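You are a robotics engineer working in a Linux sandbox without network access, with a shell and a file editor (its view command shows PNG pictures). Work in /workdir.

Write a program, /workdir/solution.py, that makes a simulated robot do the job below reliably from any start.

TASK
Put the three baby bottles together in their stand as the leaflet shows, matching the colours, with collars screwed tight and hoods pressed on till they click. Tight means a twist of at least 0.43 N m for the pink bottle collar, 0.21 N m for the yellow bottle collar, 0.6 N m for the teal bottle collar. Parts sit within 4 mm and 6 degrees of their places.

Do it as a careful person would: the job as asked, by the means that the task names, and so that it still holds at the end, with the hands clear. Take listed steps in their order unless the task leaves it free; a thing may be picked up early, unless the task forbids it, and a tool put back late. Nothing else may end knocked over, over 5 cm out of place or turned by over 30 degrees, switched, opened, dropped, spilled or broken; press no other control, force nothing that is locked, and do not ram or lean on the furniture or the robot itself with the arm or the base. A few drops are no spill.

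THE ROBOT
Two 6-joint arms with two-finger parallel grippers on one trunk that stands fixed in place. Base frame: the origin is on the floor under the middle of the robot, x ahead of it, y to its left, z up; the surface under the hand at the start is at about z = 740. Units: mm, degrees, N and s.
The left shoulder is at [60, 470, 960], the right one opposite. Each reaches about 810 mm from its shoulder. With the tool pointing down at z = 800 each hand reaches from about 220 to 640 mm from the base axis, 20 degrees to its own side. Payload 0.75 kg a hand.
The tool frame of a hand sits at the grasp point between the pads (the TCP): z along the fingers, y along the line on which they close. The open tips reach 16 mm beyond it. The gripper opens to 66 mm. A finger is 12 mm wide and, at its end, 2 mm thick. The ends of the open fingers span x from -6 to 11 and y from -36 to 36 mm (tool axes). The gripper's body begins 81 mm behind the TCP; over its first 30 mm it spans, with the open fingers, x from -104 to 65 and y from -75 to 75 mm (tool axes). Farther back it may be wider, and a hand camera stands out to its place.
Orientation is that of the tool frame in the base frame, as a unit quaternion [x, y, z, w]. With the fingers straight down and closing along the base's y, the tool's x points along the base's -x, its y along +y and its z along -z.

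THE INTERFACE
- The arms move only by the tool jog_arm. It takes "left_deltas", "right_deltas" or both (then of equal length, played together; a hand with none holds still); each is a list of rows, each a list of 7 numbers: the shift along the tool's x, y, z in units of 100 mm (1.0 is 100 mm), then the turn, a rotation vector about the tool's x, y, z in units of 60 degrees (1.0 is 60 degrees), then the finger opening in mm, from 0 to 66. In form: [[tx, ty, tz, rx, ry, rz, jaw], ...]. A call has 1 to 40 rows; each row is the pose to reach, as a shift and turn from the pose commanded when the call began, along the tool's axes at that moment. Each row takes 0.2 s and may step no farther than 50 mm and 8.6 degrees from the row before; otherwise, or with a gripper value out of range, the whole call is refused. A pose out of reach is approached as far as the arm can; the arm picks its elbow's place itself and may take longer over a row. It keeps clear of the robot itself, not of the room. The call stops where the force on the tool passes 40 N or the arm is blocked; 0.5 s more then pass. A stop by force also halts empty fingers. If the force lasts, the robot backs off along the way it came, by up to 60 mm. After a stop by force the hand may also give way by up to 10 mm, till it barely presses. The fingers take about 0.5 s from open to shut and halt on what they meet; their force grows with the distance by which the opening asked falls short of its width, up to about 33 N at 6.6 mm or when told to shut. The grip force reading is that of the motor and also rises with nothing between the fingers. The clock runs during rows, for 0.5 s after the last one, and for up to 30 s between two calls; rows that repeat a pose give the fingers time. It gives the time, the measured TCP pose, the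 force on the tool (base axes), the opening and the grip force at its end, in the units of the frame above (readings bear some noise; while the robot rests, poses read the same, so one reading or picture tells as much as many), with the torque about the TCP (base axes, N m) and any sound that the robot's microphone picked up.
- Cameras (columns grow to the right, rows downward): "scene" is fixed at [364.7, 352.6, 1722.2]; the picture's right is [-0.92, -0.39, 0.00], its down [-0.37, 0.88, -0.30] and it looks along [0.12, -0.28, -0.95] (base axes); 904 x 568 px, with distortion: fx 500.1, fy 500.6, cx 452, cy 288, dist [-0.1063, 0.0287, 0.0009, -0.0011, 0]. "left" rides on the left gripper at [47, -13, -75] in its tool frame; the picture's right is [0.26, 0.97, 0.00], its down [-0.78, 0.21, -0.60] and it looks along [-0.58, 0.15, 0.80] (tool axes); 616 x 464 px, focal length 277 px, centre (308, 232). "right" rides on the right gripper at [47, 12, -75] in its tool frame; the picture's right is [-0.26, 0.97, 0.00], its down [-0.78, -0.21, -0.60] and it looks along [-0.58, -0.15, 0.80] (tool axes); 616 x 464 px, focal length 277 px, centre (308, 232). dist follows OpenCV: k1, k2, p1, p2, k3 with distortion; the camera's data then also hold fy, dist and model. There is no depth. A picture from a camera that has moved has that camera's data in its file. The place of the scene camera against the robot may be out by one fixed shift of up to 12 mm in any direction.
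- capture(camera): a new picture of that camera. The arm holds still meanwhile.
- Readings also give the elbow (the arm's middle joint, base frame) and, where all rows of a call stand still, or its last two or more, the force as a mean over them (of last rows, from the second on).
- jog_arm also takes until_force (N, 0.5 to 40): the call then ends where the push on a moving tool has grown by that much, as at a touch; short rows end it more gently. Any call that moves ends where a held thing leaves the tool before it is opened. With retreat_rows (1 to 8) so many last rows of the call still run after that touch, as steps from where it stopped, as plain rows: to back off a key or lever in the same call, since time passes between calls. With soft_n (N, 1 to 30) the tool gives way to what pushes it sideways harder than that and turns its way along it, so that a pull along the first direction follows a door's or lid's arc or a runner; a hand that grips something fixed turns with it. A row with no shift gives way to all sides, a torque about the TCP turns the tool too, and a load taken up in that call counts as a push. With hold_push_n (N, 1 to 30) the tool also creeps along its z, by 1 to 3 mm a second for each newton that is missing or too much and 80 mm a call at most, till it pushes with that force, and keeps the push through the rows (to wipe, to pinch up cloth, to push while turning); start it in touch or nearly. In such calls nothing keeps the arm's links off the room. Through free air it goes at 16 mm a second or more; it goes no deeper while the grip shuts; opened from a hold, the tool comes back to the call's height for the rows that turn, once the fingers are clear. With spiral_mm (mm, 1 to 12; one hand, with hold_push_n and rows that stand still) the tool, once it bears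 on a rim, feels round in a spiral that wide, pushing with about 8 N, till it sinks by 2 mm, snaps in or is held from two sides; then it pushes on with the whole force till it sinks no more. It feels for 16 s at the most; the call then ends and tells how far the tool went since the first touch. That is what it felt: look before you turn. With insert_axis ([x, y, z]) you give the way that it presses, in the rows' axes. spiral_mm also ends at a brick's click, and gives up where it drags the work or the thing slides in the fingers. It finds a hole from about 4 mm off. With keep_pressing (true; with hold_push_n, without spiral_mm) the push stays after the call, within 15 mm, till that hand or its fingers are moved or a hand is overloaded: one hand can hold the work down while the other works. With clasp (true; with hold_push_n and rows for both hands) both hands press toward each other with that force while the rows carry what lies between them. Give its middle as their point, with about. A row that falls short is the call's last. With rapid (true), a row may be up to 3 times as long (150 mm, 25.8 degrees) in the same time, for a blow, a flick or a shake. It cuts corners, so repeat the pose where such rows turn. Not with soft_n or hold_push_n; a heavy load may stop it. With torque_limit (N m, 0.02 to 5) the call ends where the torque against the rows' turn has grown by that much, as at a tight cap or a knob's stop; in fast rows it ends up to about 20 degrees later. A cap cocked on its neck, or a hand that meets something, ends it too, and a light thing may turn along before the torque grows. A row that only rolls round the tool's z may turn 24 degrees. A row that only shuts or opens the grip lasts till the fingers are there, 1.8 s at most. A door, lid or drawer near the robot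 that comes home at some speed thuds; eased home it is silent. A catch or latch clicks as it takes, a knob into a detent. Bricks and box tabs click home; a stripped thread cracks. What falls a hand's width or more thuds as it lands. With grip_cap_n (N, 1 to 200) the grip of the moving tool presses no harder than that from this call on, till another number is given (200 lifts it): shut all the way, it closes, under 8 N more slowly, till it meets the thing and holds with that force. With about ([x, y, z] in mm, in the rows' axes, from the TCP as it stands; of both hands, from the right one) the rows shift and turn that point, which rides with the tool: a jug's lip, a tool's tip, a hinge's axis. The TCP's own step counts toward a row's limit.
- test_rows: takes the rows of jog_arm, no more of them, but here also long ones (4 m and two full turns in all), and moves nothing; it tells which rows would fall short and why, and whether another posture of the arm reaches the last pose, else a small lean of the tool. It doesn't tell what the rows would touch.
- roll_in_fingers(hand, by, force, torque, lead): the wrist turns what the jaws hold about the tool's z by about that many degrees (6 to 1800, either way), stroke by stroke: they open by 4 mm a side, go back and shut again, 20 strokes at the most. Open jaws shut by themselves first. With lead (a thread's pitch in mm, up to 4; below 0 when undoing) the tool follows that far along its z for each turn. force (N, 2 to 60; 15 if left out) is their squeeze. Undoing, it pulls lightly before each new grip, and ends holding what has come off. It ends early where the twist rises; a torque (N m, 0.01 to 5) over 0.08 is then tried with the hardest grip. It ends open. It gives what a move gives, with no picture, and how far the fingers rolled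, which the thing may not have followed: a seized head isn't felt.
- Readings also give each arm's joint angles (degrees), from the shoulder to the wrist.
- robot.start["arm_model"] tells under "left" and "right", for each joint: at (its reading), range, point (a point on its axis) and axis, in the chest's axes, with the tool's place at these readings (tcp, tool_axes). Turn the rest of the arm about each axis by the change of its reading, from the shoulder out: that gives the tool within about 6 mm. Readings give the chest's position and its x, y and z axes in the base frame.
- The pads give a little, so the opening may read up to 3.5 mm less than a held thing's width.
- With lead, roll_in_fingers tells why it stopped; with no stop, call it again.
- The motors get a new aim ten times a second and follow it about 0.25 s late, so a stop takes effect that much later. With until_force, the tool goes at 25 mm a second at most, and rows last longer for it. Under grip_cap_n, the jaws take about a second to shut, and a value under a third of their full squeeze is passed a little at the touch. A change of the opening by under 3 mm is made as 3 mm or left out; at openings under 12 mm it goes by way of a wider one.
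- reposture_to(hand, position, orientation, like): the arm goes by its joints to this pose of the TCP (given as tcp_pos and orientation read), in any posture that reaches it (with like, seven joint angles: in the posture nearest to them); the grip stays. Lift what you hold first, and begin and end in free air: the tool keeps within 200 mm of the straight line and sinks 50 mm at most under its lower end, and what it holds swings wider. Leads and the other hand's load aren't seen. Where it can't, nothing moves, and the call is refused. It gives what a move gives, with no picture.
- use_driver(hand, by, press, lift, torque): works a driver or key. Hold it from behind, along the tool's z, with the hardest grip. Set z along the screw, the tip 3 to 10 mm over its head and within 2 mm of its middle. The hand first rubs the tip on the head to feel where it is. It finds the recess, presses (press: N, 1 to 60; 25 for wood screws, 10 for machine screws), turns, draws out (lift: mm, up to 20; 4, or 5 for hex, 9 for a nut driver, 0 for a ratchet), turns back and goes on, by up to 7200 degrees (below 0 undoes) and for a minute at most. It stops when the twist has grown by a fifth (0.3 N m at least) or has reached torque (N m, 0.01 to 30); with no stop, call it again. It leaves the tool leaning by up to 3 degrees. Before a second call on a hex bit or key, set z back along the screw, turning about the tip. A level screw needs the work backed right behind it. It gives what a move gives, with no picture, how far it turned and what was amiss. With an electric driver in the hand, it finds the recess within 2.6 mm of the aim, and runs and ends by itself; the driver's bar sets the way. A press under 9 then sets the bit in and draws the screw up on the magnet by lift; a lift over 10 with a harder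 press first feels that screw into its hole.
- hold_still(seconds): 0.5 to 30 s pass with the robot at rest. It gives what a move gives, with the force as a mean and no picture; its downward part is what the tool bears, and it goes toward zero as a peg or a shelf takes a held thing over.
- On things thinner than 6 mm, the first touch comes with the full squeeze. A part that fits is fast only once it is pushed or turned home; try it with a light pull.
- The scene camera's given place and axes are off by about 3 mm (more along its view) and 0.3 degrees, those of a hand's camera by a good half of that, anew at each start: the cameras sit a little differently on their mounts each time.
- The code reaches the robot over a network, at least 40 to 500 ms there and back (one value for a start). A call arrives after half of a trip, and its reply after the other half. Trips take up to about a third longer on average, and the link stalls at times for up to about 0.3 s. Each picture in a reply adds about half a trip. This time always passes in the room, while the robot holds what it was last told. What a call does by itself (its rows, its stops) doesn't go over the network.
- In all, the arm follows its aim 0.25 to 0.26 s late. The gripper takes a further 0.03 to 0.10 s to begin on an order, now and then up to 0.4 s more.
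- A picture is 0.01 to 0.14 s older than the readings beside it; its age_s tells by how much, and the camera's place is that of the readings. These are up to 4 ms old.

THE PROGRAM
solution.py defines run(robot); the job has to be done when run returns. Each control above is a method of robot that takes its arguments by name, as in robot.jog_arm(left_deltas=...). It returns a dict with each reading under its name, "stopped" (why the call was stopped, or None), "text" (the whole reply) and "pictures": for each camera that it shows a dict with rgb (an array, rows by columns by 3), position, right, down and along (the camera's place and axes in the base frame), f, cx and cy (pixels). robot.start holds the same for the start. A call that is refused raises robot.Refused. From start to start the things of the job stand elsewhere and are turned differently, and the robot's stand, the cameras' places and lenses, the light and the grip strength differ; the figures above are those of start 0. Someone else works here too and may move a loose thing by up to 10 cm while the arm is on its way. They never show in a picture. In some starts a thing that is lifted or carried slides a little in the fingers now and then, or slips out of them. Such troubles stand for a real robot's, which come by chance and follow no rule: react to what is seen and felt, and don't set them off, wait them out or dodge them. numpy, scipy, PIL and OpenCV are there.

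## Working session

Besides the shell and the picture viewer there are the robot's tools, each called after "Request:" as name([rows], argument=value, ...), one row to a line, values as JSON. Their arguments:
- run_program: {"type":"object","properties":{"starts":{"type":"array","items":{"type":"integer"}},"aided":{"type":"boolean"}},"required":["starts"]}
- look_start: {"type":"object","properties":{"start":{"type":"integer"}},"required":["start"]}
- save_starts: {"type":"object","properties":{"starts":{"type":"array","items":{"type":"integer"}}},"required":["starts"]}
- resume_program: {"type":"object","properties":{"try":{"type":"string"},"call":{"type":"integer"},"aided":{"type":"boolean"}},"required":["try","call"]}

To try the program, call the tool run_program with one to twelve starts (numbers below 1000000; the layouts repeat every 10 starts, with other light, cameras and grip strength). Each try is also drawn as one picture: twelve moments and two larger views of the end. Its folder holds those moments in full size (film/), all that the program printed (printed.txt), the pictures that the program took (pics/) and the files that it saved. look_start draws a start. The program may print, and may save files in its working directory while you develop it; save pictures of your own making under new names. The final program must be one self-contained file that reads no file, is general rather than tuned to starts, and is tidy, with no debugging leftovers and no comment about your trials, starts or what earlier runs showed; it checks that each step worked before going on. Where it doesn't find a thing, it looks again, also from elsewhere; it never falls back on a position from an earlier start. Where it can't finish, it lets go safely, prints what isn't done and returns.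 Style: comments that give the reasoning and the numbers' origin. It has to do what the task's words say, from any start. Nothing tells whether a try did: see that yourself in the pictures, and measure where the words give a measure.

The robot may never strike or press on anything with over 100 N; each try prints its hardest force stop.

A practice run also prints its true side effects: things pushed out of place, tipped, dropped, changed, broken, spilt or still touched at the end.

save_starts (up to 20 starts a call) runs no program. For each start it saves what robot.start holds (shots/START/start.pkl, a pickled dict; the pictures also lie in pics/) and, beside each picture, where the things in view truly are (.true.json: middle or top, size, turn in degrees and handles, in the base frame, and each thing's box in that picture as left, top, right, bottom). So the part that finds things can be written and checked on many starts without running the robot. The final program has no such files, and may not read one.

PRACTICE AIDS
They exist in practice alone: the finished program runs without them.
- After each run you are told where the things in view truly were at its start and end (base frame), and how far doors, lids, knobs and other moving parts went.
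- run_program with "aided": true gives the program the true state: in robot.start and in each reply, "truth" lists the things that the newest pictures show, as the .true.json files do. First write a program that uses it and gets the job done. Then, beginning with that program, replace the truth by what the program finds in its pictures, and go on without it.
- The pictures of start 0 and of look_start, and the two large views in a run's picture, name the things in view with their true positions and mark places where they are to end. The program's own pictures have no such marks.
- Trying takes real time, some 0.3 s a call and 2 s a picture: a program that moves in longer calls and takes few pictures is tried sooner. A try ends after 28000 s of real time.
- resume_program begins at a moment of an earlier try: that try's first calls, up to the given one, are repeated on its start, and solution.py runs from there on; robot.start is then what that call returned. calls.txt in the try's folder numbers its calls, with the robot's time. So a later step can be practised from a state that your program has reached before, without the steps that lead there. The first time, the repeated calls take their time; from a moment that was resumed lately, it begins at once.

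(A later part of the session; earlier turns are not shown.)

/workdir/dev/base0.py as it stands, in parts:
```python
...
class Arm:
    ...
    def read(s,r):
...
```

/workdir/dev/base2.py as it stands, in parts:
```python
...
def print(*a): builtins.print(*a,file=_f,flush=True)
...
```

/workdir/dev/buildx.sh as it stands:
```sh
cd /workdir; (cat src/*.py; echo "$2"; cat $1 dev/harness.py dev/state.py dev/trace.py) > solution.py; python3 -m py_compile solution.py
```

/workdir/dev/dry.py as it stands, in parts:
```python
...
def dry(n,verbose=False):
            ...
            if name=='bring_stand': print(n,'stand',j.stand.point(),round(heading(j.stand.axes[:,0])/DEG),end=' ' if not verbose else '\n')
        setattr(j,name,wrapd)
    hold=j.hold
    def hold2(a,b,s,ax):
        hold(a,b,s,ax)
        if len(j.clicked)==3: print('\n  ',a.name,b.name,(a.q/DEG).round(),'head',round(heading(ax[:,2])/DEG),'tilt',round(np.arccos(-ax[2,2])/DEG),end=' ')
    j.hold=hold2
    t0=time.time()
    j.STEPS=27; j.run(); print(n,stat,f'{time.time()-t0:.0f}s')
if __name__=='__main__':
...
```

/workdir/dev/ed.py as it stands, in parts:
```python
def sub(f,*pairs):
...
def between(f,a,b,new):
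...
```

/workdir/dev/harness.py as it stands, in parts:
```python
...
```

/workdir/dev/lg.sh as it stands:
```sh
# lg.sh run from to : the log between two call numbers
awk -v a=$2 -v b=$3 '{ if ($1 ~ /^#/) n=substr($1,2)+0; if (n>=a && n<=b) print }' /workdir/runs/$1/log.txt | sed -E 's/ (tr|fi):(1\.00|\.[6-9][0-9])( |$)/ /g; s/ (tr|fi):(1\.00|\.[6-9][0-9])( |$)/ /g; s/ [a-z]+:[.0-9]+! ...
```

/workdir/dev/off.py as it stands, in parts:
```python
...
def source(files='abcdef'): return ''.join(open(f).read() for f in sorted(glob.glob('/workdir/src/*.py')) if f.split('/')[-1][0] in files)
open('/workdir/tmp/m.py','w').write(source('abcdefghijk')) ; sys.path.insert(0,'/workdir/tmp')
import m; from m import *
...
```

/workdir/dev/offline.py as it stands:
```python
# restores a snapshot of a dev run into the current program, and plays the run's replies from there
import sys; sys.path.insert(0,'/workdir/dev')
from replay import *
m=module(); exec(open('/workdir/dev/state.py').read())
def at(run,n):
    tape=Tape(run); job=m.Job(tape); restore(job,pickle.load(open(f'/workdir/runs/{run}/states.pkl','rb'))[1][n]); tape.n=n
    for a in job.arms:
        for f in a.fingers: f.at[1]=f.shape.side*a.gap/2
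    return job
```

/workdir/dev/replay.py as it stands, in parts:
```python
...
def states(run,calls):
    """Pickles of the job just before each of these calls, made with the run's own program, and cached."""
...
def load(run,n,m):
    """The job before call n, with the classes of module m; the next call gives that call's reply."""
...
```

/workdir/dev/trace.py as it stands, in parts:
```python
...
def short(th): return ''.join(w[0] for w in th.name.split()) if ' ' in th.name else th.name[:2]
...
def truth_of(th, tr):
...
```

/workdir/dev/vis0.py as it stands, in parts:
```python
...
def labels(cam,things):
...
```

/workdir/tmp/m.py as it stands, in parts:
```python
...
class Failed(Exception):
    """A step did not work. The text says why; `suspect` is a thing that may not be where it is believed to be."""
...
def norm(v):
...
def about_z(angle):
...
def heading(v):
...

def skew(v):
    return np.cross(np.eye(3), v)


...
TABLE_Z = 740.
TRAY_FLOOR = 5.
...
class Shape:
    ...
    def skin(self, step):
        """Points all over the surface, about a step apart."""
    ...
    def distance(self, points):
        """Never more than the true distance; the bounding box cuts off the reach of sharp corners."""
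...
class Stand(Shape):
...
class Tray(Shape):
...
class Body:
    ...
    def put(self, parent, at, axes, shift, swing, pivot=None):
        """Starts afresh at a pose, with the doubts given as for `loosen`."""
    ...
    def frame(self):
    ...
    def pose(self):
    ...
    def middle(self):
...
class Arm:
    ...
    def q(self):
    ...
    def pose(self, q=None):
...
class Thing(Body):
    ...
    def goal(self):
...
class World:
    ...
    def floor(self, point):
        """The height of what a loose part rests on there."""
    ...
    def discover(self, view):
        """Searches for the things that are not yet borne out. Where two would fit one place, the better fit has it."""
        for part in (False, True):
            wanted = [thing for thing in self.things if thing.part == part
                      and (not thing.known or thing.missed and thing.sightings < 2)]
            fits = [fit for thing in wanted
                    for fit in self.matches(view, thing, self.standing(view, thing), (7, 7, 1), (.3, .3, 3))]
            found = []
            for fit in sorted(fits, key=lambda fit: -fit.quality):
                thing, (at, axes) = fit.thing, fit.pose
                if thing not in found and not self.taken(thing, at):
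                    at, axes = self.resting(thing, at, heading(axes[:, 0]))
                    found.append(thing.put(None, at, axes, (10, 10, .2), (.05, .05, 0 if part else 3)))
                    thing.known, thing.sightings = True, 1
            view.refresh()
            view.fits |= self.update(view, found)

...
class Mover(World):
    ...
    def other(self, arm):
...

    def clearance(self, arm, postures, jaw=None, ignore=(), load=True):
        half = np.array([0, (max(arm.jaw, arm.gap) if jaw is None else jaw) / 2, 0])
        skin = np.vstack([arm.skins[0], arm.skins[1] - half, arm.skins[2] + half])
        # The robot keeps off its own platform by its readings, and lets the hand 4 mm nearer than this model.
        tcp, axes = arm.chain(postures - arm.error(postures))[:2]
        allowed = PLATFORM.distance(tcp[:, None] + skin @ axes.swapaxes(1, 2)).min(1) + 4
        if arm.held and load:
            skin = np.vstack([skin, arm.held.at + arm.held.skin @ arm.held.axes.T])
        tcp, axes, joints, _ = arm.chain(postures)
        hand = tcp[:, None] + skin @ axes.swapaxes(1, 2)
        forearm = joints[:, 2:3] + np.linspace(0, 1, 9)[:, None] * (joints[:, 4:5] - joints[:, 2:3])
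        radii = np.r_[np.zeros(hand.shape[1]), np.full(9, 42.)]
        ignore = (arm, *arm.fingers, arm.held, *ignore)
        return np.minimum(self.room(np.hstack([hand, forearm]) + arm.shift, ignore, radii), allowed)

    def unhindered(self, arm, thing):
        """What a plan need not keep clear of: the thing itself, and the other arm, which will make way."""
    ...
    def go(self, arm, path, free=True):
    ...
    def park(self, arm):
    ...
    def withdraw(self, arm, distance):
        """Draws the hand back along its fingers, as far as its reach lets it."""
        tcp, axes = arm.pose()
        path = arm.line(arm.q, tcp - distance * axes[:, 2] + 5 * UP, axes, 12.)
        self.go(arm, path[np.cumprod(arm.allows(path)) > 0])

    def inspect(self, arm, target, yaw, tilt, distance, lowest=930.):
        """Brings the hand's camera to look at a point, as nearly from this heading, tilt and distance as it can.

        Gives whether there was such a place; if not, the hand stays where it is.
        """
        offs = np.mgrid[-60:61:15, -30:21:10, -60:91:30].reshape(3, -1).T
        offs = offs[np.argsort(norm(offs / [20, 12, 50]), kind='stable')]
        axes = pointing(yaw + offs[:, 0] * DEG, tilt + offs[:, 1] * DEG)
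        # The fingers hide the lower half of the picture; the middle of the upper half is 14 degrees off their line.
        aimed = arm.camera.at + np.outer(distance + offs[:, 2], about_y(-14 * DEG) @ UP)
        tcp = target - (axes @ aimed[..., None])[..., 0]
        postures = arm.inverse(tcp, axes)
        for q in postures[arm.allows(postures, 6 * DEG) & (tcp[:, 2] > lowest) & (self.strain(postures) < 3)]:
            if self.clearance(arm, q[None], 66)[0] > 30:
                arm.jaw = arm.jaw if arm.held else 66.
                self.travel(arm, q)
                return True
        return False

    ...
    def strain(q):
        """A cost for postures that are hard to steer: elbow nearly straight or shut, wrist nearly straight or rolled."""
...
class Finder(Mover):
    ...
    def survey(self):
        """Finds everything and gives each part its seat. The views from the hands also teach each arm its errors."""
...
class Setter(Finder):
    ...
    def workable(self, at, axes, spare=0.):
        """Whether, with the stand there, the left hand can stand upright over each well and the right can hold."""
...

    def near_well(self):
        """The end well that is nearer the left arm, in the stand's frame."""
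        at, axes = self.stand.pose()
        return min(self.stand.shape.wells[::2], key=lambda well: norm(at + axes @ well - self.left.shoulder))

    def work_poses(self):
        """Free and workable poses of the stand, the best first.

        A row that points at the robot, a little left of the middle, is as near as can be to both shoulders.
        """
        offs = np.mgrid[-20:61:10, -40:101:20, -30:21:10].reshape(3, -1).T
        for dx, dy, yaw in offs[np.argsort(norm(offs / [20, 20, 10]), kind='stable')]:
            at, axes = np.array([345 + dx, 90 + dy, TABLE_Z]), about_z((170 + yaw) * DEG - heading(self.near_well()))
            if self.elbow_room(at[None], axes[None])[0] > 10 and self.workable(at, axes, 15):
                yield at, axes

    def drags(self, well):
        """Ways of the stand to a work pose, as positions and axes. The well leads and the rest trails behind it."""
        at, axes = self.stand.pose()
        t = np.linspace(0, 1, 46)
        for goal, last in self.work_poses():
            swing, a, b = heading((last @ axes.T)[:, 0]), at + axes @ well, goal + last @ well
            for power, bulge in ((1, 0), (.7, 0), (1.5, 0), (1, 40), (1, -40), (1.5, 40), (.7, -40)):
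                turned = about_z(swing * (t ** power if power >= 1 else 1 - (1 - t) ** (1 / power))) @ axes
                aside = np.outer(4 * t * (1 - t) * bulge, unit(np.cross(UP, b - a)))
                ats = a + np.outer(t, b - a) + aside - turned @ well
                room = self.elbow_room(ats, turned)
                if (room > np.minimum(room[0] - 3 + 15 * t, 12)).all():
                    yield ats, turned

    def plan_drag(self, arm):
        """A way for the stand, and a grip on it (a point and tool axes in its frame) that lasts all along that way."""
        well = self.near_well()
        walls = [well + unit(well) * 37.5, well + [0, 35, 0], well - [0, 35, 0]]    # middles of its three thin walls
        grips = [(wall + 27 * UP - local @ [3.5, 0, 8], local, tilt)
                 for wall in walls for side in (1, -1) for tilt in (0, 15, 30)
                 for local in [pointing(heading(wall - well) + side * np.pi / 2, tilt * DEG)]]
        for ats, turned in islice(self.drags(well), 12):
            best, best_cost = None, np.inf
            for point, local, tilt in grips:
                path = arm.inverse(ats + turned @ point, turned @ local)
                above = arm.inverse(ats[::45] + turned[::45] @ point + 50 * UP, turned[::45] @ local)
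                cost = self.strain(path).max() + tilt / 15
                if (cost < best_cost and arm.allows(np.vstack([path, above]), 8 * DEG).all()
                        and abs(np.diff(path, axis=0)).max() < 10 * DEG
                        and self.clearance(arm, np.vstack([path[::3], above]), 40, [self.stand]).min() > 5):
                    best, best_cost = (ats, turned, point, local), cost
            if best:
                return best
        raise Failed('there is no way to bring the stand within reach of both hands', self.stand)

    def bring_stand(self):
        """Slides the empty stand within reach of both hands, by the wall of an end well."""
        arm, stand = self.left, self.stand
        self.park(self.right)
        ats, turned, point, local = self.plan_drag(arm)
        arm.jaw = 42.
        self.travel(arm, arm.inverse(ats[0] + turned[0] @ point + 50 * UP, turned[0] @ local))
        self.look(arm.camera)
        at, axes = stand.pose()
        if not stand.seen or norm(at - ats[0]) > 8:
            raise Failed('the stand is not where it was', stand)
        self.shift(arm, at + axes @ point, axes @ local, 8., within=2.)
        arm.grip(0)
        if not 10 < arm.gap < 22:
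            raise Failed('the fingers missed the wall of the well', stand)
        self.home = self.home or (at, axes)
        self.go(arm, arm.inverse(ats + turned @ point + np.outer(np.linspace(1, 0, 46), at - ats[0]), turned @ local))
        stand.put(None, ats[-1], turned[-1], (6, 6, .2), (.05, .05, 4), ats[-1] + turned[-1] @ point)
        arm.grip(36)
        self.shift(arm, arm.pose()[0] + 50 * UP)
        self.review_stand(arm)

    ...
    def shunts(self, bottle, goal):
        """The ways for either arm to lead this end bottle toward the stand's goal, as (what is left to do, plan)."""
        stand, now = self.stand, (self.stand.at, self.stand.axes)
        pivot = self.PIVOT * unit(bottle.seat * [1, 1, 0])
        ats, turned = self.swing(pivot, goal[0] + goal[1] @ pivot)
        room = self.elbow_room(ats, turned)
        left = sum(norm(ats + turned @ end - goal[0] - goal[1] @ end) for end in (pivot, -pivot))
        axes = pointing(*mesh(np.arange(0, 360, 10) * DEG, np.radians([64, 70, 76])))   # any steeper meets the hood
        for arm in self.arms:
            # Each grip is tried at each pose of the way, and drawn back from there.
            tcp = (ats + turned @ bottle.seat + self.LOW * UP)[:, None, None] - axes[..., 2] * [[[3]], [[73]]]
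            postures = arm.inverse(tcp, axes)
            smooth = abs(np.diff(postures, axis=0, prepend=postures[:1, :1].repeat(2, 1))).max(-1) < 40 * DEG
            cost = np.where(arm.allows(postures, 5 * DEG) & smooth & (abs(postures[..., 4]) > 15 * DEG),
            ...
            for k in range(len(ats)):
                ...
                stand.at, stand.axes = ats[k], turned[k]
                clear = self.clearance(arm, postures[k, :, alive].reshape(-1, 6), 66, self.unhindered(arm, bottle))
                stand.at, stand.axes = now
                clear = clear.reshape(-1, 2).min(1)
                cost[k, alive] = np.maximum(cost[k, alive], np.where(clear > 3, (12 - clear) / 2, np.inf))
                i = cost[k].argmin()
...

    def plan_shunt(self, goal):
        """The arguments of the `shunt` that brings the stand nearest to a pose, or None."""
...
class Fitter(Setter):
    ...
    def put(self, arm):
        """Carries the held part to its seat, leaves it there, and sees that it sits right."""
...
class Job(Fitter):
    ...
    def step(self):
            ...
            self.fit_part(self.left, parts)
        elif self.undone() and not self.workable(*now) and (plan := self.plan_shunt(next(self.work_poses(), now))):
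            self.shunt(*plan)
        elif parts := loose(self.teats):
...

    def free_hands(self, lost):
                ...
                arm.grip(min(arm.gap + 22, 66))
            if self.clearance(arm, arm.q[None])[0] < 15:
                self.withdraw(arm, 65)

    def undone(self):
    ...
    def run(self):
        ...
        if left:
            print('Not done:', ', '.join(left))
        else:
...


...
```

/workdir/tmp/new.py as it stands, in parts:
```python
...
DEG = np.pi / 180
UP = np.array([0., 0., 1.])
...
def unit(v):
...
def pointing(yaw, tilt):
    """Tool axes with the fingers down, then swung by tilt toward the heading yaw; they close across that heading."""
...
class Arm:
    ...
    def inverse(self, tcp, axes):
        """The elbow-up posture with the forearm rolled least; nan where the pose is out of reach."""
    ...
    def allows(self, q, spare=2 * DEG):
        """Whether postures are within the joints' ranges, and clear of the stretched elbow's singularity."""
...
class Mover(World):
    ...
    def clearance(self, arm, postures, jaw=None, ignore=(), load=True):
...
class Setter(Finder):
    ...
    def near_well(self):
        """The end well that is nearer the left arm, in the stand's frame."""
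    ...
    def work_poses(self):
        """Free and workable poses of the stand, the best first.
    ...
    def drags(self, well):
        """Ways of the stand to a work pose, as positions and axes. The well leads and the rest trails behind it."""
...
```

```bash
cd /workdir; export OMP_NUM_THREADS=1; sh dev/lg.sh 035_start19 0 24 230 | grep "look\|==" ; cat > tmp/t.py <<'E'
import sys; sys.path.insert(0,'/workdir/dev')
from offline import *
run=sys.argv[1]
S=pickle.load(open(f'/workdir/runs/{run}/states.pkl','rb'))[1]; print(sorted(S)[:30])
j=at(run,int(sys.argv[2]) if len(sys.argv)>2 else sorted(S)[1])
for t in j.things: print(t.name,t.known,t.sightings,t.middle(),round(np.degrees(m.heading(t.pose()[1][:,0]))),round(np.degrees(np.arccos(t.pose()[1][2,2])),1))
E
python3 tmp/t.py 035_start19; grep -E '^(==|!!)' runs/035_start23/log.txt | tr '\n' ';' | sed 's/== //g' | cut -c1-1300
```

```text
== survey #0
#3 look scene 0.1s 
#5 look left 0.3s st:.96(-4.1,-2.1,0.0) pb:.77 te:.85 te:.45!133/1 te:.95
#7 look left 0.3s st:1.00(-3.1,-2.7,0.0) tb:.82 pb:.81 te:.98 te:.96 te:.93 yb:.87
#9 look left 0.3s st:.99(-2.9,-3.0,-0.0) pb:.88 te:.77 yc:.97 te:.88 yb:.89 ph:.97 te:.96
#12 look right 0.4s yc:.75 tc:.95 yh:.92 ph:.98 th:.92 pc:.87 st:.98(-2.1,-2.1,-0.0) yb:.80 te:1.00
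#14 look right 0.2s yc:.91 tc:.92 ph:.98 pc:.94 yh:.97 th:.87
#16 look right 0.3s st:.95(-1.0,-1.4,-0.1) tc:.97 pc:.99 te:.93 yc:.97 te:.96 th:.96 yb:.83
== bring_stand #17
== free_hands #17
== find stand #17
#19 look left 0.2s tc:.96 yh:.99 pc:.91 th:.94 yc:.96 te:.90 ph:1.00 
#21 look left 0.2s tc:.99 te:.70 tb:.89 te:.90
#22 look left 0.2s st:.96(-0.7,-1.6,-0.0) tc:.99 te:.70 tb:.89 te:.92
== bring_stand #22
== free_hands #22
== find stand #22
#24 look left 0.3s tc:.96 yh:.99 pc:.90 th:.96 te:.88 yc:.94 ph:1.00 
[0, 17, 22, 27, 32, 37, 42]
tray True 5 [576.87 273.95 746.19] 73 0.0
tray True 5 [ 524.15 -272.84  746.17] 91 0.0
stand True 6 [494.99  21.63 757.93] 52 0.0
pink bottle True 4 [589.71 311.99 804.07] 0 0.0
yellow bottle True 5 [670.79 287.13 804.09] 0 0.0
teal bottle True 2 [508.67 336.9  804.24] 0 0.0
teat True 6 [646.51 206.79 766.52] 0 0.0
teat True 3 [565.57 231.67 766.51] 0 0.0
teat True 5 [483.94 256.36 766.58] 0 0.0
pink collar True 4 [ 609.97 -231.98  755.18] 0 0.0
yellow collar True 5 [ 439.41 -233.43  755.15] 0 0.0
teal collar True 4 [ 524.73 -232.59  755.09] 0 0.0
pink hood True 4 [ 439.91 -313.8   766.56] 0 0.0
yellow hood True 3 [ 525.33 -313.3   766.56] 0 0.0
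teal hood True 4 [ 610.38 -312.29  766.51] 0 0.0
survey #0;bring_stand #17;take left yellow bottle #29;put left yellow bottle #36;take left pink bottle #50;put left pink bottle #57;take left teal bottle #70;put left teal bottle #78;take left teat #94;!! FAILED take the teat is not where it was;free_hands #96;find teat #96;take left teat #103;put left teat #110;take left teat #128;put left teat #135;take left teat #149;put left teat #156;free_hands #173;find pink collar #173;take right pink collar #180;put right pink collar #187;free_hands #201;find yellow collar #201;take right yellow collar #208;put right yellow collar #215;free_hands #229;find teal collar #229;take right teal collar #236;put right teal collar #243;tighten pink pink hood #289;tighten yellow yellow hood #335;tighten teal teal hood #390;take right teal hood #435;put right teal hood #444;take right yellow hood #463;put right yellow hood #471;take right pink hood #488;put right pink hood #496;press pink pink hood #514;press yellow yellow hood #527;press teal teal hood #539;shunt right teal bottle #548;shunt left pink bottle #564;check #580;free_hands #584;
```

```bash
cd /workdir && export OMP_NUM_THREADS=1; sh dev/lg.sh 035_start23 0 18 250 | grep "look\|==" ; python3 tmp/t.py 035_start23 17;  python3 tmp/t.py 035_start23 173 | grep "collar\|hood\|tray"; sh dev/lg.sh 035_start23 94 104 200 | grep "look\|==" ; sh dev/lg.sh 035_start23 173 180 200 | grep "look\|=="
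```

```text
== survey #0
#3 look scene 0.1s 
#5 look left 0.2s st:.99(4.6,6.0,-0.0) te:.93(309.6,-202.9,-4.5) th:.90 pc:.93
#7 look left 0.2s st:.98(4.8,3.6,-0.1) tb:.95 pb:.93 te:.81 te:.87
#9 look left 0.2s st:1.00(5.7,3.5,-0.2) te:.88 tc:.98(11.5,-4.5,-4.9) yc:.99(10.5,-5.1,-4.9) yh:.99(11.2,-5.3,-4.4) te:.91
#12 look right 0.3s tr:.42!336/3 yc:.76 tc:.95 pc:.94(11.5,-3.3,-4.8) yh:.94 th:.93(11.4,-4.1,-4.5) ph:1.00
#14 look right 0.2s tc:.97 pc:.96(10.6,-4.0,-4.8) ph:.96 yh:.97 th:.93(10.4,-4.7,-4.5)(4.3,2.8,-0.2)
#16 look right 0.3s st:.98(5.0,1.9,-0.5) pc:.97 tc:.98 te:.88 te:.97 yb:.70 pb:.84 te:.66 th:.92
== bring_stand #17
[0, 17, 29, 36, 50, 57, 70, 78, 94, 96, 103, 110, 128, 135, 149, 156, 173, 180, 187, 201, 208, 215, 229, 236, 243, 289, 335, 390, 435, 444]
tray True 3 [ 554.19 -224.66  746.02] 100 0.0
tray True 3 [465.3  381.6  746.14] 103 0.0
stand True 5 [549.    86.86 757.47] 98 0.0
pink bottle True 3 [456.3  424.37 799.22] 0 0.0
yellow bottle True 2 [536.36 439.96 804.08] 0 0.0
teal bottle True 2 [372.   404.08 799.23] 0 0.0
teat True 5 [475.91 341.37 761.71] 0 0.0
teat True 4 [560.07 360.8  761.7 ] 0 0.0
teat True 2 [390.29 319.19 766.39] 0 0.0
pink collar True 5 [ 634.69 -168.91  750.22] 0 0.0
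yellow collar True 3 [ 464.77 -198.94  750.18] 0 0.0
teal collar True 5 [ 549.35 -183.54  750.2 ] 0 0.0
pink hood True 3 [ 478.   -278.04  761.64] 0 0.0
yellow hood True 4 [ 562.71 -263.87  761.59] 0 0.0
teal hood True 5 [ 647.69 -248.63  761.56] 0 0.0
tray True 26 [ 553.95 -221.59  745.5 ] 100 0.0
tray True 46 [462.72 383.04 745.2 ] 103 0.0
pink collar True 19 [ 634.61 -169.29  750.5 ] 0 0.0
yellow collar True 18 [ 465.15 -199.43  750.45] 0 0.0
teal collar True 23 [ 549.59 -184.    750.54] 0 0.0
pink hood True 15 [ 478.55 -278.17  761.74] 0 0.0
yellow hood True 19 [ 563.26 -263.9   761.64] 0 0.0
teal hood True 28 [ 647.86 -248.7   761.62] 0 0.0
#94 look right 0.2s st:.90(4.2,1.9,-1.1) pb:.76 yb:.75 tb:.94(4.0,1.5,-2.1) te:.98 te:.99
== take left teat #94
#96 look left 0.1s te:.00!240/0(56.4,-34.5,-3.8) 
== free_hands #96
== find teat #96
#99 look left 0.1s te:.97 st:1.00(4.2,2.0,-1.2)
#101 look left 0.1s te:.96
#102 look left 0.1s te:.96 te:.94(3.6,2.5,0.4)
== take left teat #103
#173 look right 0.2s st:.90(4.0,1.1,-1.3) pb:.78 te:.92 yb:.74 te:.96 tb:.93 te:.98(4.6,1.5,-2.1)
== free_hands #173
== find pink collar #173
#176 look right 0.1s tc:.83 yh:.97 th:.91
#178 look right 0.2s tc:.96 th:.80 st:.91(4.0,1.0,-1.4) yh:1.00
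#179 look right 0.2s pc:.88(8.0,-3.5,0.0) tc:.96 th:.79 st:.96(4.2,1.2,-1.4) yh:1.00
== take right pink collar #180
```

```bash
cd /workdir && export OMP_NUM_THREADS=1; cat > tmp/t2.py <<'E'
import sys; sys.path.insert(0,'/workdir/dev')
from offline import *
from new import *
j=at('035_start19',17); arm=j.left; self=j
well=j.near_well(); print(well, j.stand.point()+j.stand.axes@well)
t0=time.time()
print(len(list(islice(j.work_poses(),50))),time.time()-t0)
walls = [well + unit(well) * 37.5, well + [0, 35, 0], well - [0, 35, 0]]
grips = [(wall + 27 * UP - local @ [3.5, 0, 8], local, tilt) for wall in walls for side in (1, -1) for tilt in (0, 15, 30) for local in [pointing(heading(wall - well) + side * np.pi / 2, tilt * DEG)]]
for k,(ats,turned) in enumerate(islice(j.drags(well),12)):
    print(ats[-1],heading(turned[-1][:,0])/DEG,time.time()-t0)
    if k<1:
      for point,local,tilt in grips:
        path = arm.inverse(ats + turned @ point, turned @ local)
        above = arm.inverse(ats[::45] + turned[::45] @ point + 50 * UP, turned[::45] @ local)
        ok=arm.allows(np.vstack([path, above]), 8 * DEG).all()
        print('  ',tilt,ok,round(abs(np.diff(path, axis=0)).max()/DEG),(path[[0,-1],5]/DEG).round(), self.clearance(arm, np.vstack([path[::3], above]), 40, [self.stand]).round() if ok else '')
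E
python3 tmp/t2.py | cut -c1-200
```

```text
[88.  0.  0.] [549.33  90.85 739.89]
21 1.3586320877075195
[345.    90.   739.99] 170.00000110279004 1.393766164779663Traceback (most recent call last):
  File "/workdir/tmp/t2.py", line 17, in <module>
    print('  ',tilt,ok,round(abs(np.diff(path, axis=0)).max()/DEG),(path[[0,-1],5]/DEG).round(), self.clearance(arm, np.vstack([path[::3], above]), 40, [self.stand]).round() if ok else '')
                       ~~~~~^^^^^^^^^^^^^^^^^^^^^^^^^^^^^^^^^^^^^^
ValueError: cannot convert float NaN to integer
```

```bash
cd /workdir && export OMP_NUM_THREADS=1; sed -i 's/round(abs(np.diff(path, axis=0)).max()\/DEG)/np.round(abs(np.diff(path, axis=0)).max()\/DEG),arm.allows(path,8*DEG).argmin(),arm.allows(above,8*DEG)/' tmp/t2.py; python3 tmp/t2.py | cut -c1-200 | head -24; cat dev/layouts.py | head -20; python3 - <<'E'
import sys; sys.path.insert(0,'dev')
from layouts import load
for n in range(10):
    tr=load(n); print(n,[(t['name'][-5:],[round(v) for v in t['centre'][:2]],round(t['yaw'])) for t in tr if t['name'].split()[-1] in('stand','tray','leaflet')])
print([ (t['name'],t['centre'],t['yaw'],t.get('size')) for t in load(8) if t['name']=='leaflet'])
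E
```

```text
[88.  0.  0.] [549.33  90.85 739.89]
21 1.3814246654510498
[345.    90.   739.99] 170.00000110279004 1.4154067039489746
   0 False nan 0 [False  True] [-150.   34.] 
   15 False nan 0 [False  True] [180.  58.] 
   30 False nan 0 [False  True] [180. 114.] 
   0 False nan 0 [False  True] [  30. -145.] 
   15 True 4.0 0 [ True  True] [   5. -154.] [ 18.  18.  18.  18.  18.  18.  18.  18.  18.  18.  18.  18.  18.   4.   4. -12.  40.   8.]
   30 True 8.0 0 [ True  True] [   8. -158.] [ 18.  18.  18.  18.  18.  18.  18.  18.  18.  18.  18.  18.  11.  -8. -11. -15.  40.   5.]
   0 False 4.0 0 [ True  True] [ 90. -54.] 
   15 False 6.0 0 [False  True] [ 98. -75.] 
   30 False 21.0 0 [False  True] [ 104. -107.] 
   0 False 357.0 0 [ True  True] [-89. 126.] 
   15 False 357.0 0 [ True  True] [-98. 138.] 
   30 False 357.0 0 [False  True] [-104.  143.] 
   0 False nan 0 [False  True] [-60. 132.] 
   15 False nan 0 [False  True] [180. 145.] 
   30 False nan 0 [False  True] [180. 151.] 
   0 False nan 0 [False  True] [120. -48.] 
   15 False nan 0 [False  True] [-180.  -74.] 
   30 False nan 0 [False  True] [-180. -116.] 
[345.    90.   739.99] 170.00000110279004 1.4607360363006592
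[345.    90.   739.99] 170.00000110279004 1.467634916305542
[345.    90.   739.99] 170.00000110279004 1.4744343757629395
import json,numpy as np,cv2
def load(n):
    out={}
    for k in (n,n+10):
      for cam in ('scene','left','right'):
        d=json.load(open(f'/workdir/shots/{k}/pics/000_{cam}.true.json'))
        for t in (d if isinstance(d,list) else d['things']):
            key=(t['name'],round(t['centre'][0]/20),round(t['centre'][1]/20))
            if not any(o['name']==t['name'] and np.hypot(*np.subtract(o['centre'],t['centre'])[:2])<15 for o in out.values()): out[key]=t
    import pickle
    for nm,kw,r in pickle.load(open(f'/workdir/runs/014_start{n or 10}/calls.pkl','rb'))[1]:
        for t in r.get('truth') or []:
            if not any(o['name']==t['name'] and np.hypot(*np.subtract(o['centre'],t['centre'])[:2])<15 for o in out.values()): out[len(out)]=t
    return list(out.values())
def px(p): return (int(200-p[1]/3),int(340-p[0]/3))
def draw(things):
    im=np.full((340,400,3),255,np.uint8)
    for s in (470,-470):
        cv2.circle(im,px((60,s)),3,(0,0,0),-1)
        cv2.circle(im,px((60,s)),575//3,(200,200,200),1); cv2.circle(im,px((60,s)),670//3,(230,230,230),1)
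0 [('stand', [478, 73], -101), (' tray', [548, 342], -97), (' tray', [511, -236], -110), ('aflet', [867, -93], -106)]
1 [('stand', [504, 103], -75), (' tray', [667, 374], -104), (' tray', [427, -137], -101), ('aflet', [845, -91], -95)]
2 [('stand', [465, 84], -80), (' tray', [566, -199], -93), (' tray', [620, 359], -106), ('aflet', [887, 86], -92)]
3 [('stand', [544, 85], -82), (' tray', [459, 381], -77), (' tray', [548, -221], -80), ('aflet', [815, 171], -80)]
4 [('stand', [589, 108], -98), (' tray', [561, -183], -105), (' tray', [533, 374], -102), ('aflet', [919, 45], -101)]
5 [('stand', [564, 130], -93), (' tray', [455, -150], -100), (' tray', [643, 370], -96), ('aflet', [887, 25], -99)]
6 [('stand', [485, 16], -102), (' tray', [521, -275], -87), (' tray', [598, 265], -101), ('aflet', [855, -113], -106)]
7 [('stand', [521, 39], -102), (' tray', [517, -283], -80), (' tray', [617, 312], -111), ('aflet', [898, 7], -103)]
8 [('stand', [555, 125], -107), (' tray', [476, 400], -99), (' tray', [563, -185], -102), ('aflet', [847, 202], -95)]
9 [('stand', [496, 23], -128), (' tray', [525, -271], -90), (' tray', [580, 275], -107), ('aflet', [859, 38], -116)]
[('leaflet', [847.0, 202.0, 873.0], -95.0, [420.0, 193.0, 265.0])]
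```

```bash
cd /workdir/runs/035_start23/ov && python3 ../../../dev/mont.py /workdir/tmp/m.png 3 0.55 003.jpg 005.jpg 012.jpg
```

```text
(no output)
```

View /workdir/tmp/m.png

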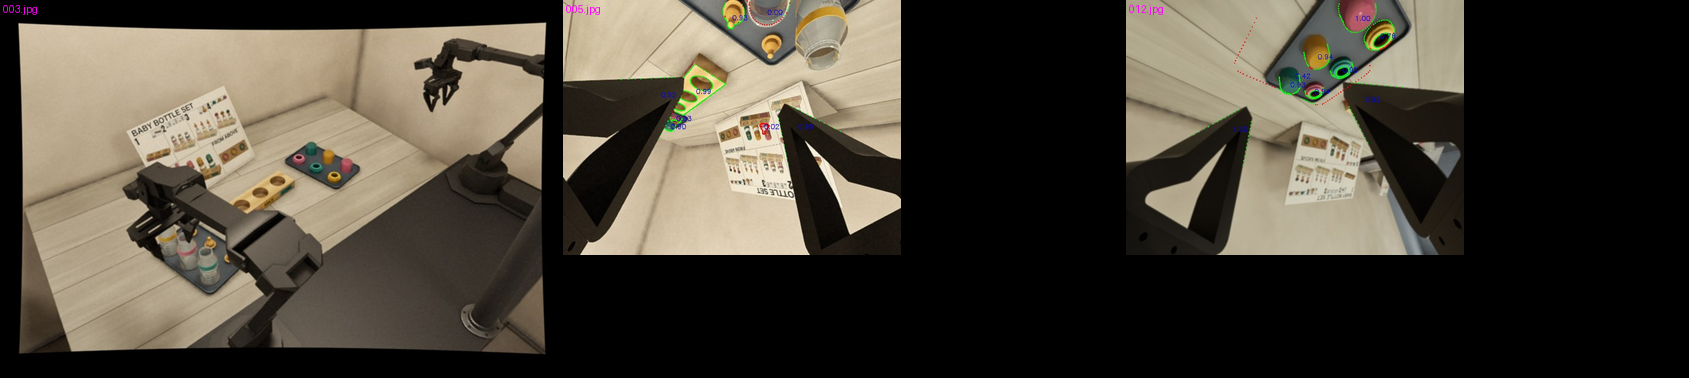

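```bash
cd /workdir && export OMP_NUM_THREADS=1 && cp -r src tmp/src_035 && python3 - <<'E'
exec(open('dev/ed.py').read())
sub('f_world.py',("""                    found.append(thing.put(None, at, axes, (10, 10, .2), (.05, .05, 0 if part else 3)))
""","""                    height = TRAY_FLOOR if part and self.floor(at) == TABLE_Z else .2   # its tray may not be known yet
                    found.append(thing.put(None, at, axes, (10, 10, height), (.05, .05, 0 if part else 3)))
"""))
between('i_stand.py','    def near_well(','        """Free and workable','''    def near_well(self, arm):
        """The end well that is nearer to the arm, in the stand's frame."""
        at, axes = self.stand.pose()
        return min(self.stand.shape.wells[::2], key=lambda well: norm(at + axes @ well - arm.shoulder))

    def work_poses(self, well):
''')
sub('i_stand.py',("Free and workable poses of the stand, the best first.","Free and workable poses of the stand with this well toward the robot, the best first."),
("heading(self.near_well())","heading(well)"),("in self.work_poses():","in self.work_poses(well):"))
between('i_stand.py','    def plan_drag(','        arm.jaw = 42.','''    def plan_drag(self):
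        """An arm, a way for the stand, and a grip on it (a point and tool axes in its frame).

        Where no grip lasts all along a way, it takes the longest stretch, and the next drag goes on from there.
        """
        best, best_cost = None, 40      # each of a way's 46 poses that is not reached costs 1
        for arm in self.arms:
            well, ignore = self.near_well(arm), self.unhindered(arm, self.stand)
            walls = [well + unit(well) * 37.5, well + [0, 35, 0], well - [0, 35, 0]]    # the middles of its thin walls
            for ats, turned in islice(self.drags(well), 12):
                for wall, side, tilt in product(walls, (90, -90), (0, 15, 30)):
                    local = pointing(heading(wall - well) + side * DEG, tilt * DEG)
                    point = wall + 27 * UP - local @ [3.5, 0, 8]
                    path = arm.inverse(ats + turned @ point + [[0 * UP], [50 * UP]], turned @ local).swapaxes(0, 1)
                    smooth = abs(np.diff(path, axis=0, prepend=path[:1])).max(2) < 10 * DEG
                    path = leading(path, (arm.allows(path, 8 * DEG) & smooth).all(1))
                    cost = lambda: len(ats) - len(path) + self.strain(path[:, 0]).max(initial=0) + tilt / 15
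                    if cost() < best_cost:
                        path = leading(path, self.clearance(arm, path, 40, ignore).min(1) > 5)
                    if cost() < best_cost:
                        best, best_cost = (arm, ats[:len(path)], turned[:len(path)], point, local), cost()
                if best and len(best[1]) == len(ats):
                    return best
        if not best:
            raise Failed('there is no way to bring the stand within reach of both hands', self.stand)
        return best

    def bring_stand(self):
        """Slides the empty stand toward the reach of both hands, by the wall of an end well."""
        stand, (arm, ats, turned, point, local) = self.stand, self.plan_drag()
        self.park(self.other(arm))
''')
sub('i_stand.py',("""        self.go(arm, arm.inverse(ats + turned @ point + np.outer(np.linspace(1, 0, 46), at - ats[0]), turned @ local))
""","""        self.go(arm, arm.inverse(ats + turned @ point + np.linspace(at - ats[0], 0, len(ats)), turned @ local))
"""),
("""                clear = self.clearance(arm, postures[k, :, alive].reshape(-1, 6), 66, self.unhindered(arm, bottle))
                stand.at, stand.axes = now
                clear = clear.reshape(-1, 2).min(1)
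""","""                clear = self.clearance(arm, postures[k, :, alive], 66, self.unhindered(arm, bottle)).min(1)
                stand.at, stand.axes = now
"""))
sub('g_moves.py',("""    def clearance(self, arm, postures, jaw=None, ignore=(), load=True):
""","""    def clearance(self, arm, postures, jaw=None, ignore=(), load=True):
        \"\"\"For each posture: how far the hand, its load and the forearm are from all else.\"\"\"
        shape, postures = postures.shape[:-1], postures.reshape(-1, 6)
"""),
("""ignore, radii), allowed)
""","""ignore, radii), allowed).reshape(shape)
"""),("self.clearance(arm, q[None], 66)[0]","self.clearance(arm, q, 66)"),
("path[np.cumprod(arm.allows(path)) > 0]","leading(path, arm.allows(path))"))
sub('a_head.py',("def skew(v):",'''def leading(items, good):
    """The items before the first one that is not good."""
    return items[np.cumprod(good) > 0]


def skew(v):'''))
sub('k_job.py',("self.clearance(arm, arm.q[None])[0]","self.clearance(arm, arm.q)"),
("""        elif self.undone() and not self.workable(*now) and (plan := self.plan_shunt(next(self.work_poses(), now))):
""","""        elif (self.undone() and not self.workable(*now)
              and (plan := self.plan_shunt(next(self.work_poses(self.near_well(self.left)), now)))):
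"""))
E
cat > dev/rand.py <<'E'
# dry runs on random layouts
import sys; sys.path.insert(0,'/workdir/dev')
import dry as D, io, contextlib, copy
from dry import *
base=load(4)
def layout(seed):
    r=np.random.default_rng(seed); U=r.uniform
    while True:
        sy=U(0,145); P=dict(stand=(U(440,610),sy,U(-130,-68)),L=(U(440,680),sy+U(235,305),U(-117,-72)),R=(U(410,590),sy-U(230,330),U(-115,-75)))
        if P['L'][1]>430: continue
        rim=Stand().skin(10); rim=rim[rim[:,2]<5]@about_z(P['stand'][2]*DEG).T+[*P['stand'][:2],0]
        if all(Tray().distance((rim-[*P[k][:2],0])@about_z(P[k][2]*DEG)).min()>12 for k in 'LR'): break
    tr=copy.deepcopy(base); trays={('L' if t['centre'][1]>0 else 'R'):copy.deepcopy(t) for t in tr if 'tray' in t['name']}
    for t in tr:
        if 'stand' in t['name']: t['centre'][:2],t['yaw']=P['stand'][:2],P['stand'][2]; continue
        k='L' if t['centre'][1]>100 else 'R'; o=trays[k]; d=P[k][2]-o['yaw']
        t['centre']=about_z(d*DEG)@(np.array(t['centre'])-o['centre'])+[*P[k][:2],o['centre'][2]]; t['yaw']+=d
    return tr,P
for seed in range(int(sys.argv[1]),int(sys.argv[2])):
    tr,P=layout(seed); D.load=lambda n:tr; out=io.StringIO()
    if len(sys.argv)>3: print(P); dry(4,True); continue
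    with contextlib.redirect_stdout(out): dry(4)
    o=out.getvalue(); sb=[l[l.index('Setback'):] for l in o.splitlines() if 'Setback' in l]
    print(seed,'OK' if 'Done.' in o else 'FAIL',[tuple(round(x) for x in p) for p in P.values()],'drags',o.count(' stand ['),'shunts',o.count('shunt'),o.split()[-1],sorted(set(sb)),o[o.index('Not done'):][:40] if 'Not done' in o else '',flush=True)
E
sed -i 's/j.STEPS=27/j.STEPS=34/' dev/dry.py; sed -i "s#^open('/workdir/tmp/m.py','w').write(source('abcdefghijk')) ;#_s=source('abcdefghijk')\nif open('/workdir/tmp/m.py').read()!=_s: open('/workdir/tmp/m.py','w').write(_s)\npass ;#" dev/off.py
python3 dev/dry.py 9 | cut -c1-200; (python3 dev/rand.py 0 40 > tmp/r0.txt 2>&1 & python3 dev/rand.py 40 80 > tmp/r1.txt 2>&1; wait); cat tmp/r0.txt tmp/r1.txt | grep -c OK; cat tmp/r0.txt tmp/r1.txt | grep -v "OK.*drags 1 shunts [23] .*\[\]" | cut -c1-220
```

```text
9 stand [345.  90. 740.] -10 
   right teal bottle [ 46.  68.  69. -52. -44.  33.] head 80 tilt 76 shunt [-171.7   12.6    0. ] 96 
   left pink bottle [-39.  49. 105. -86.  63. 151.] head -120 tilt 64 shunt [-11.9  83.8   0. ] 28 
   right teal bottle [ 58.  62.  78.  47. -37. -30.] head 30 tilt 70 shunt [-47.8  25.4   0. ] 20 
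   left pink bottle [-28.  52. 104.  40. -50. -16.] head -60 tilt 70 shunt [-0.  0.  0.] 0 Done. Twists read: pink 1.00 N m, yellow 1.00 N m, teal 1.00 N m
9 {'rows': 1862} 14s
80
0 OK [(486, 92, -127), (444, 384, -76), (519, -211, -93)] drags 1 shunts 4 14s [] 
1 OK [(602, 74, -121), (668, 331, -98), (559, -197, -93)] drags 2 shunts 2 11s [] 
8 OK [(608, 47, -110), (629, 343, -99), (489, -220, -111)] drags 2 shunts 2 12s [] 
19 OK [(597, 61, -113), (454, 318, -85), (551, -223, -103)] drags 2 shunts 2 11s [] 
22 OK [(474, 53, -125), (597, 320, -73), (563, -261, -113)] drags 1 shunts 4 14s [] 
26 OK [(480, 71, -126), (611, 363, -92), (524, -176, -93)] drags 1 shunts 4 14s [] 
27 OK [(493, 101, -122), (518, 401, -81), (412, -149, -103)] drags 1 shunts 4 15s [] 
32 OK [(537, 23, -107), (518, 306, -73), (584, -274, -82)] drags 2 shunts 2 13s [] 
43 OK [(447, 95, -129), (641, 371, -107), (545, -162, -98)] drags 1 shunts 4 13s [] 
46 OK [(495, 57, -114), (642, 292, -109), (525, -221, -95)] drags 1 shunts 4 15s [] 
55 OK [(588, 121, -116), (495, 390, -83), (537, -204, -112)] drags 2 shunts 3 14s [] 
58 OK [(590, 45, -115), (490, 339, -111), (465, -199, -94)] drags 2 shunts 2 12s [] 
60 OK [(445, 47, -127), (678, 342, -92), (584, -282, -99)] drags 1 shunts 4 13s [] 
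64 OK [(584, 8, -115), (658, 246, -91), (496, -314, -98)] drags 2 shunts 2 13s [] 
73 OK [(492, 71, -113), (676, 322, -116), (564, -176, -81)] drags 1 shunts 4 14s [] 
76 OK [(472, 51, -126), (518, 305, -103), (410, -182, -106)] drags 1 shunts 4 15s [] 
78 OK [(596, 61, -98), (641, 322, -91), (478, -202, -92)] drags 2 shunts 2 13s [] 
```

```bash
cd /workdir && cat > dev/surveytest.py <<'E'

# ---- development: survey only
def run(robot):
    job = Job(robot)
    try: job.survey()
    except Failed as e: print('FAILED', e)
    tr = [t for _, _, r in SPY.calls for t in r.get('truth') or []]
    P = [(t, np.array(truth_of(t, tr)['centre'])) for t in job.things if t.known]
    A = np.array([t.middle() for t, _ in P]); B = np.array([p for _, p in P]); a, b = A - A.mean(0), B - B.mean(0)
    ang = np.arctan2(np.sum(a[:, 0] * b[:, 1] - a[:, 1] * b[:, 0]), np.sum(a[:, :2] * b[:, :2])); E = norm(a @ about_z(ang).T - b)
    s = sorted(job.labels[o, range(3)].sum() for o in permutations(range(3)))
    print('known', len(P), 'worst', short(P[E.argmax()][0]), round(E.max(), 1), 'z', round(abs(A - B)[:, 2].max(), 1), 'labels', round(s[-1] - s[-2], 1), [int(b.goal()[1]) for b in job.bottles.values()], 'sight', min(t.sightings for t in job.things), 'drag', len(job.plan_drag()[1]))
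E
sh dev/buildx.sh dev/surveytest.py
```

```text
(no output)
```

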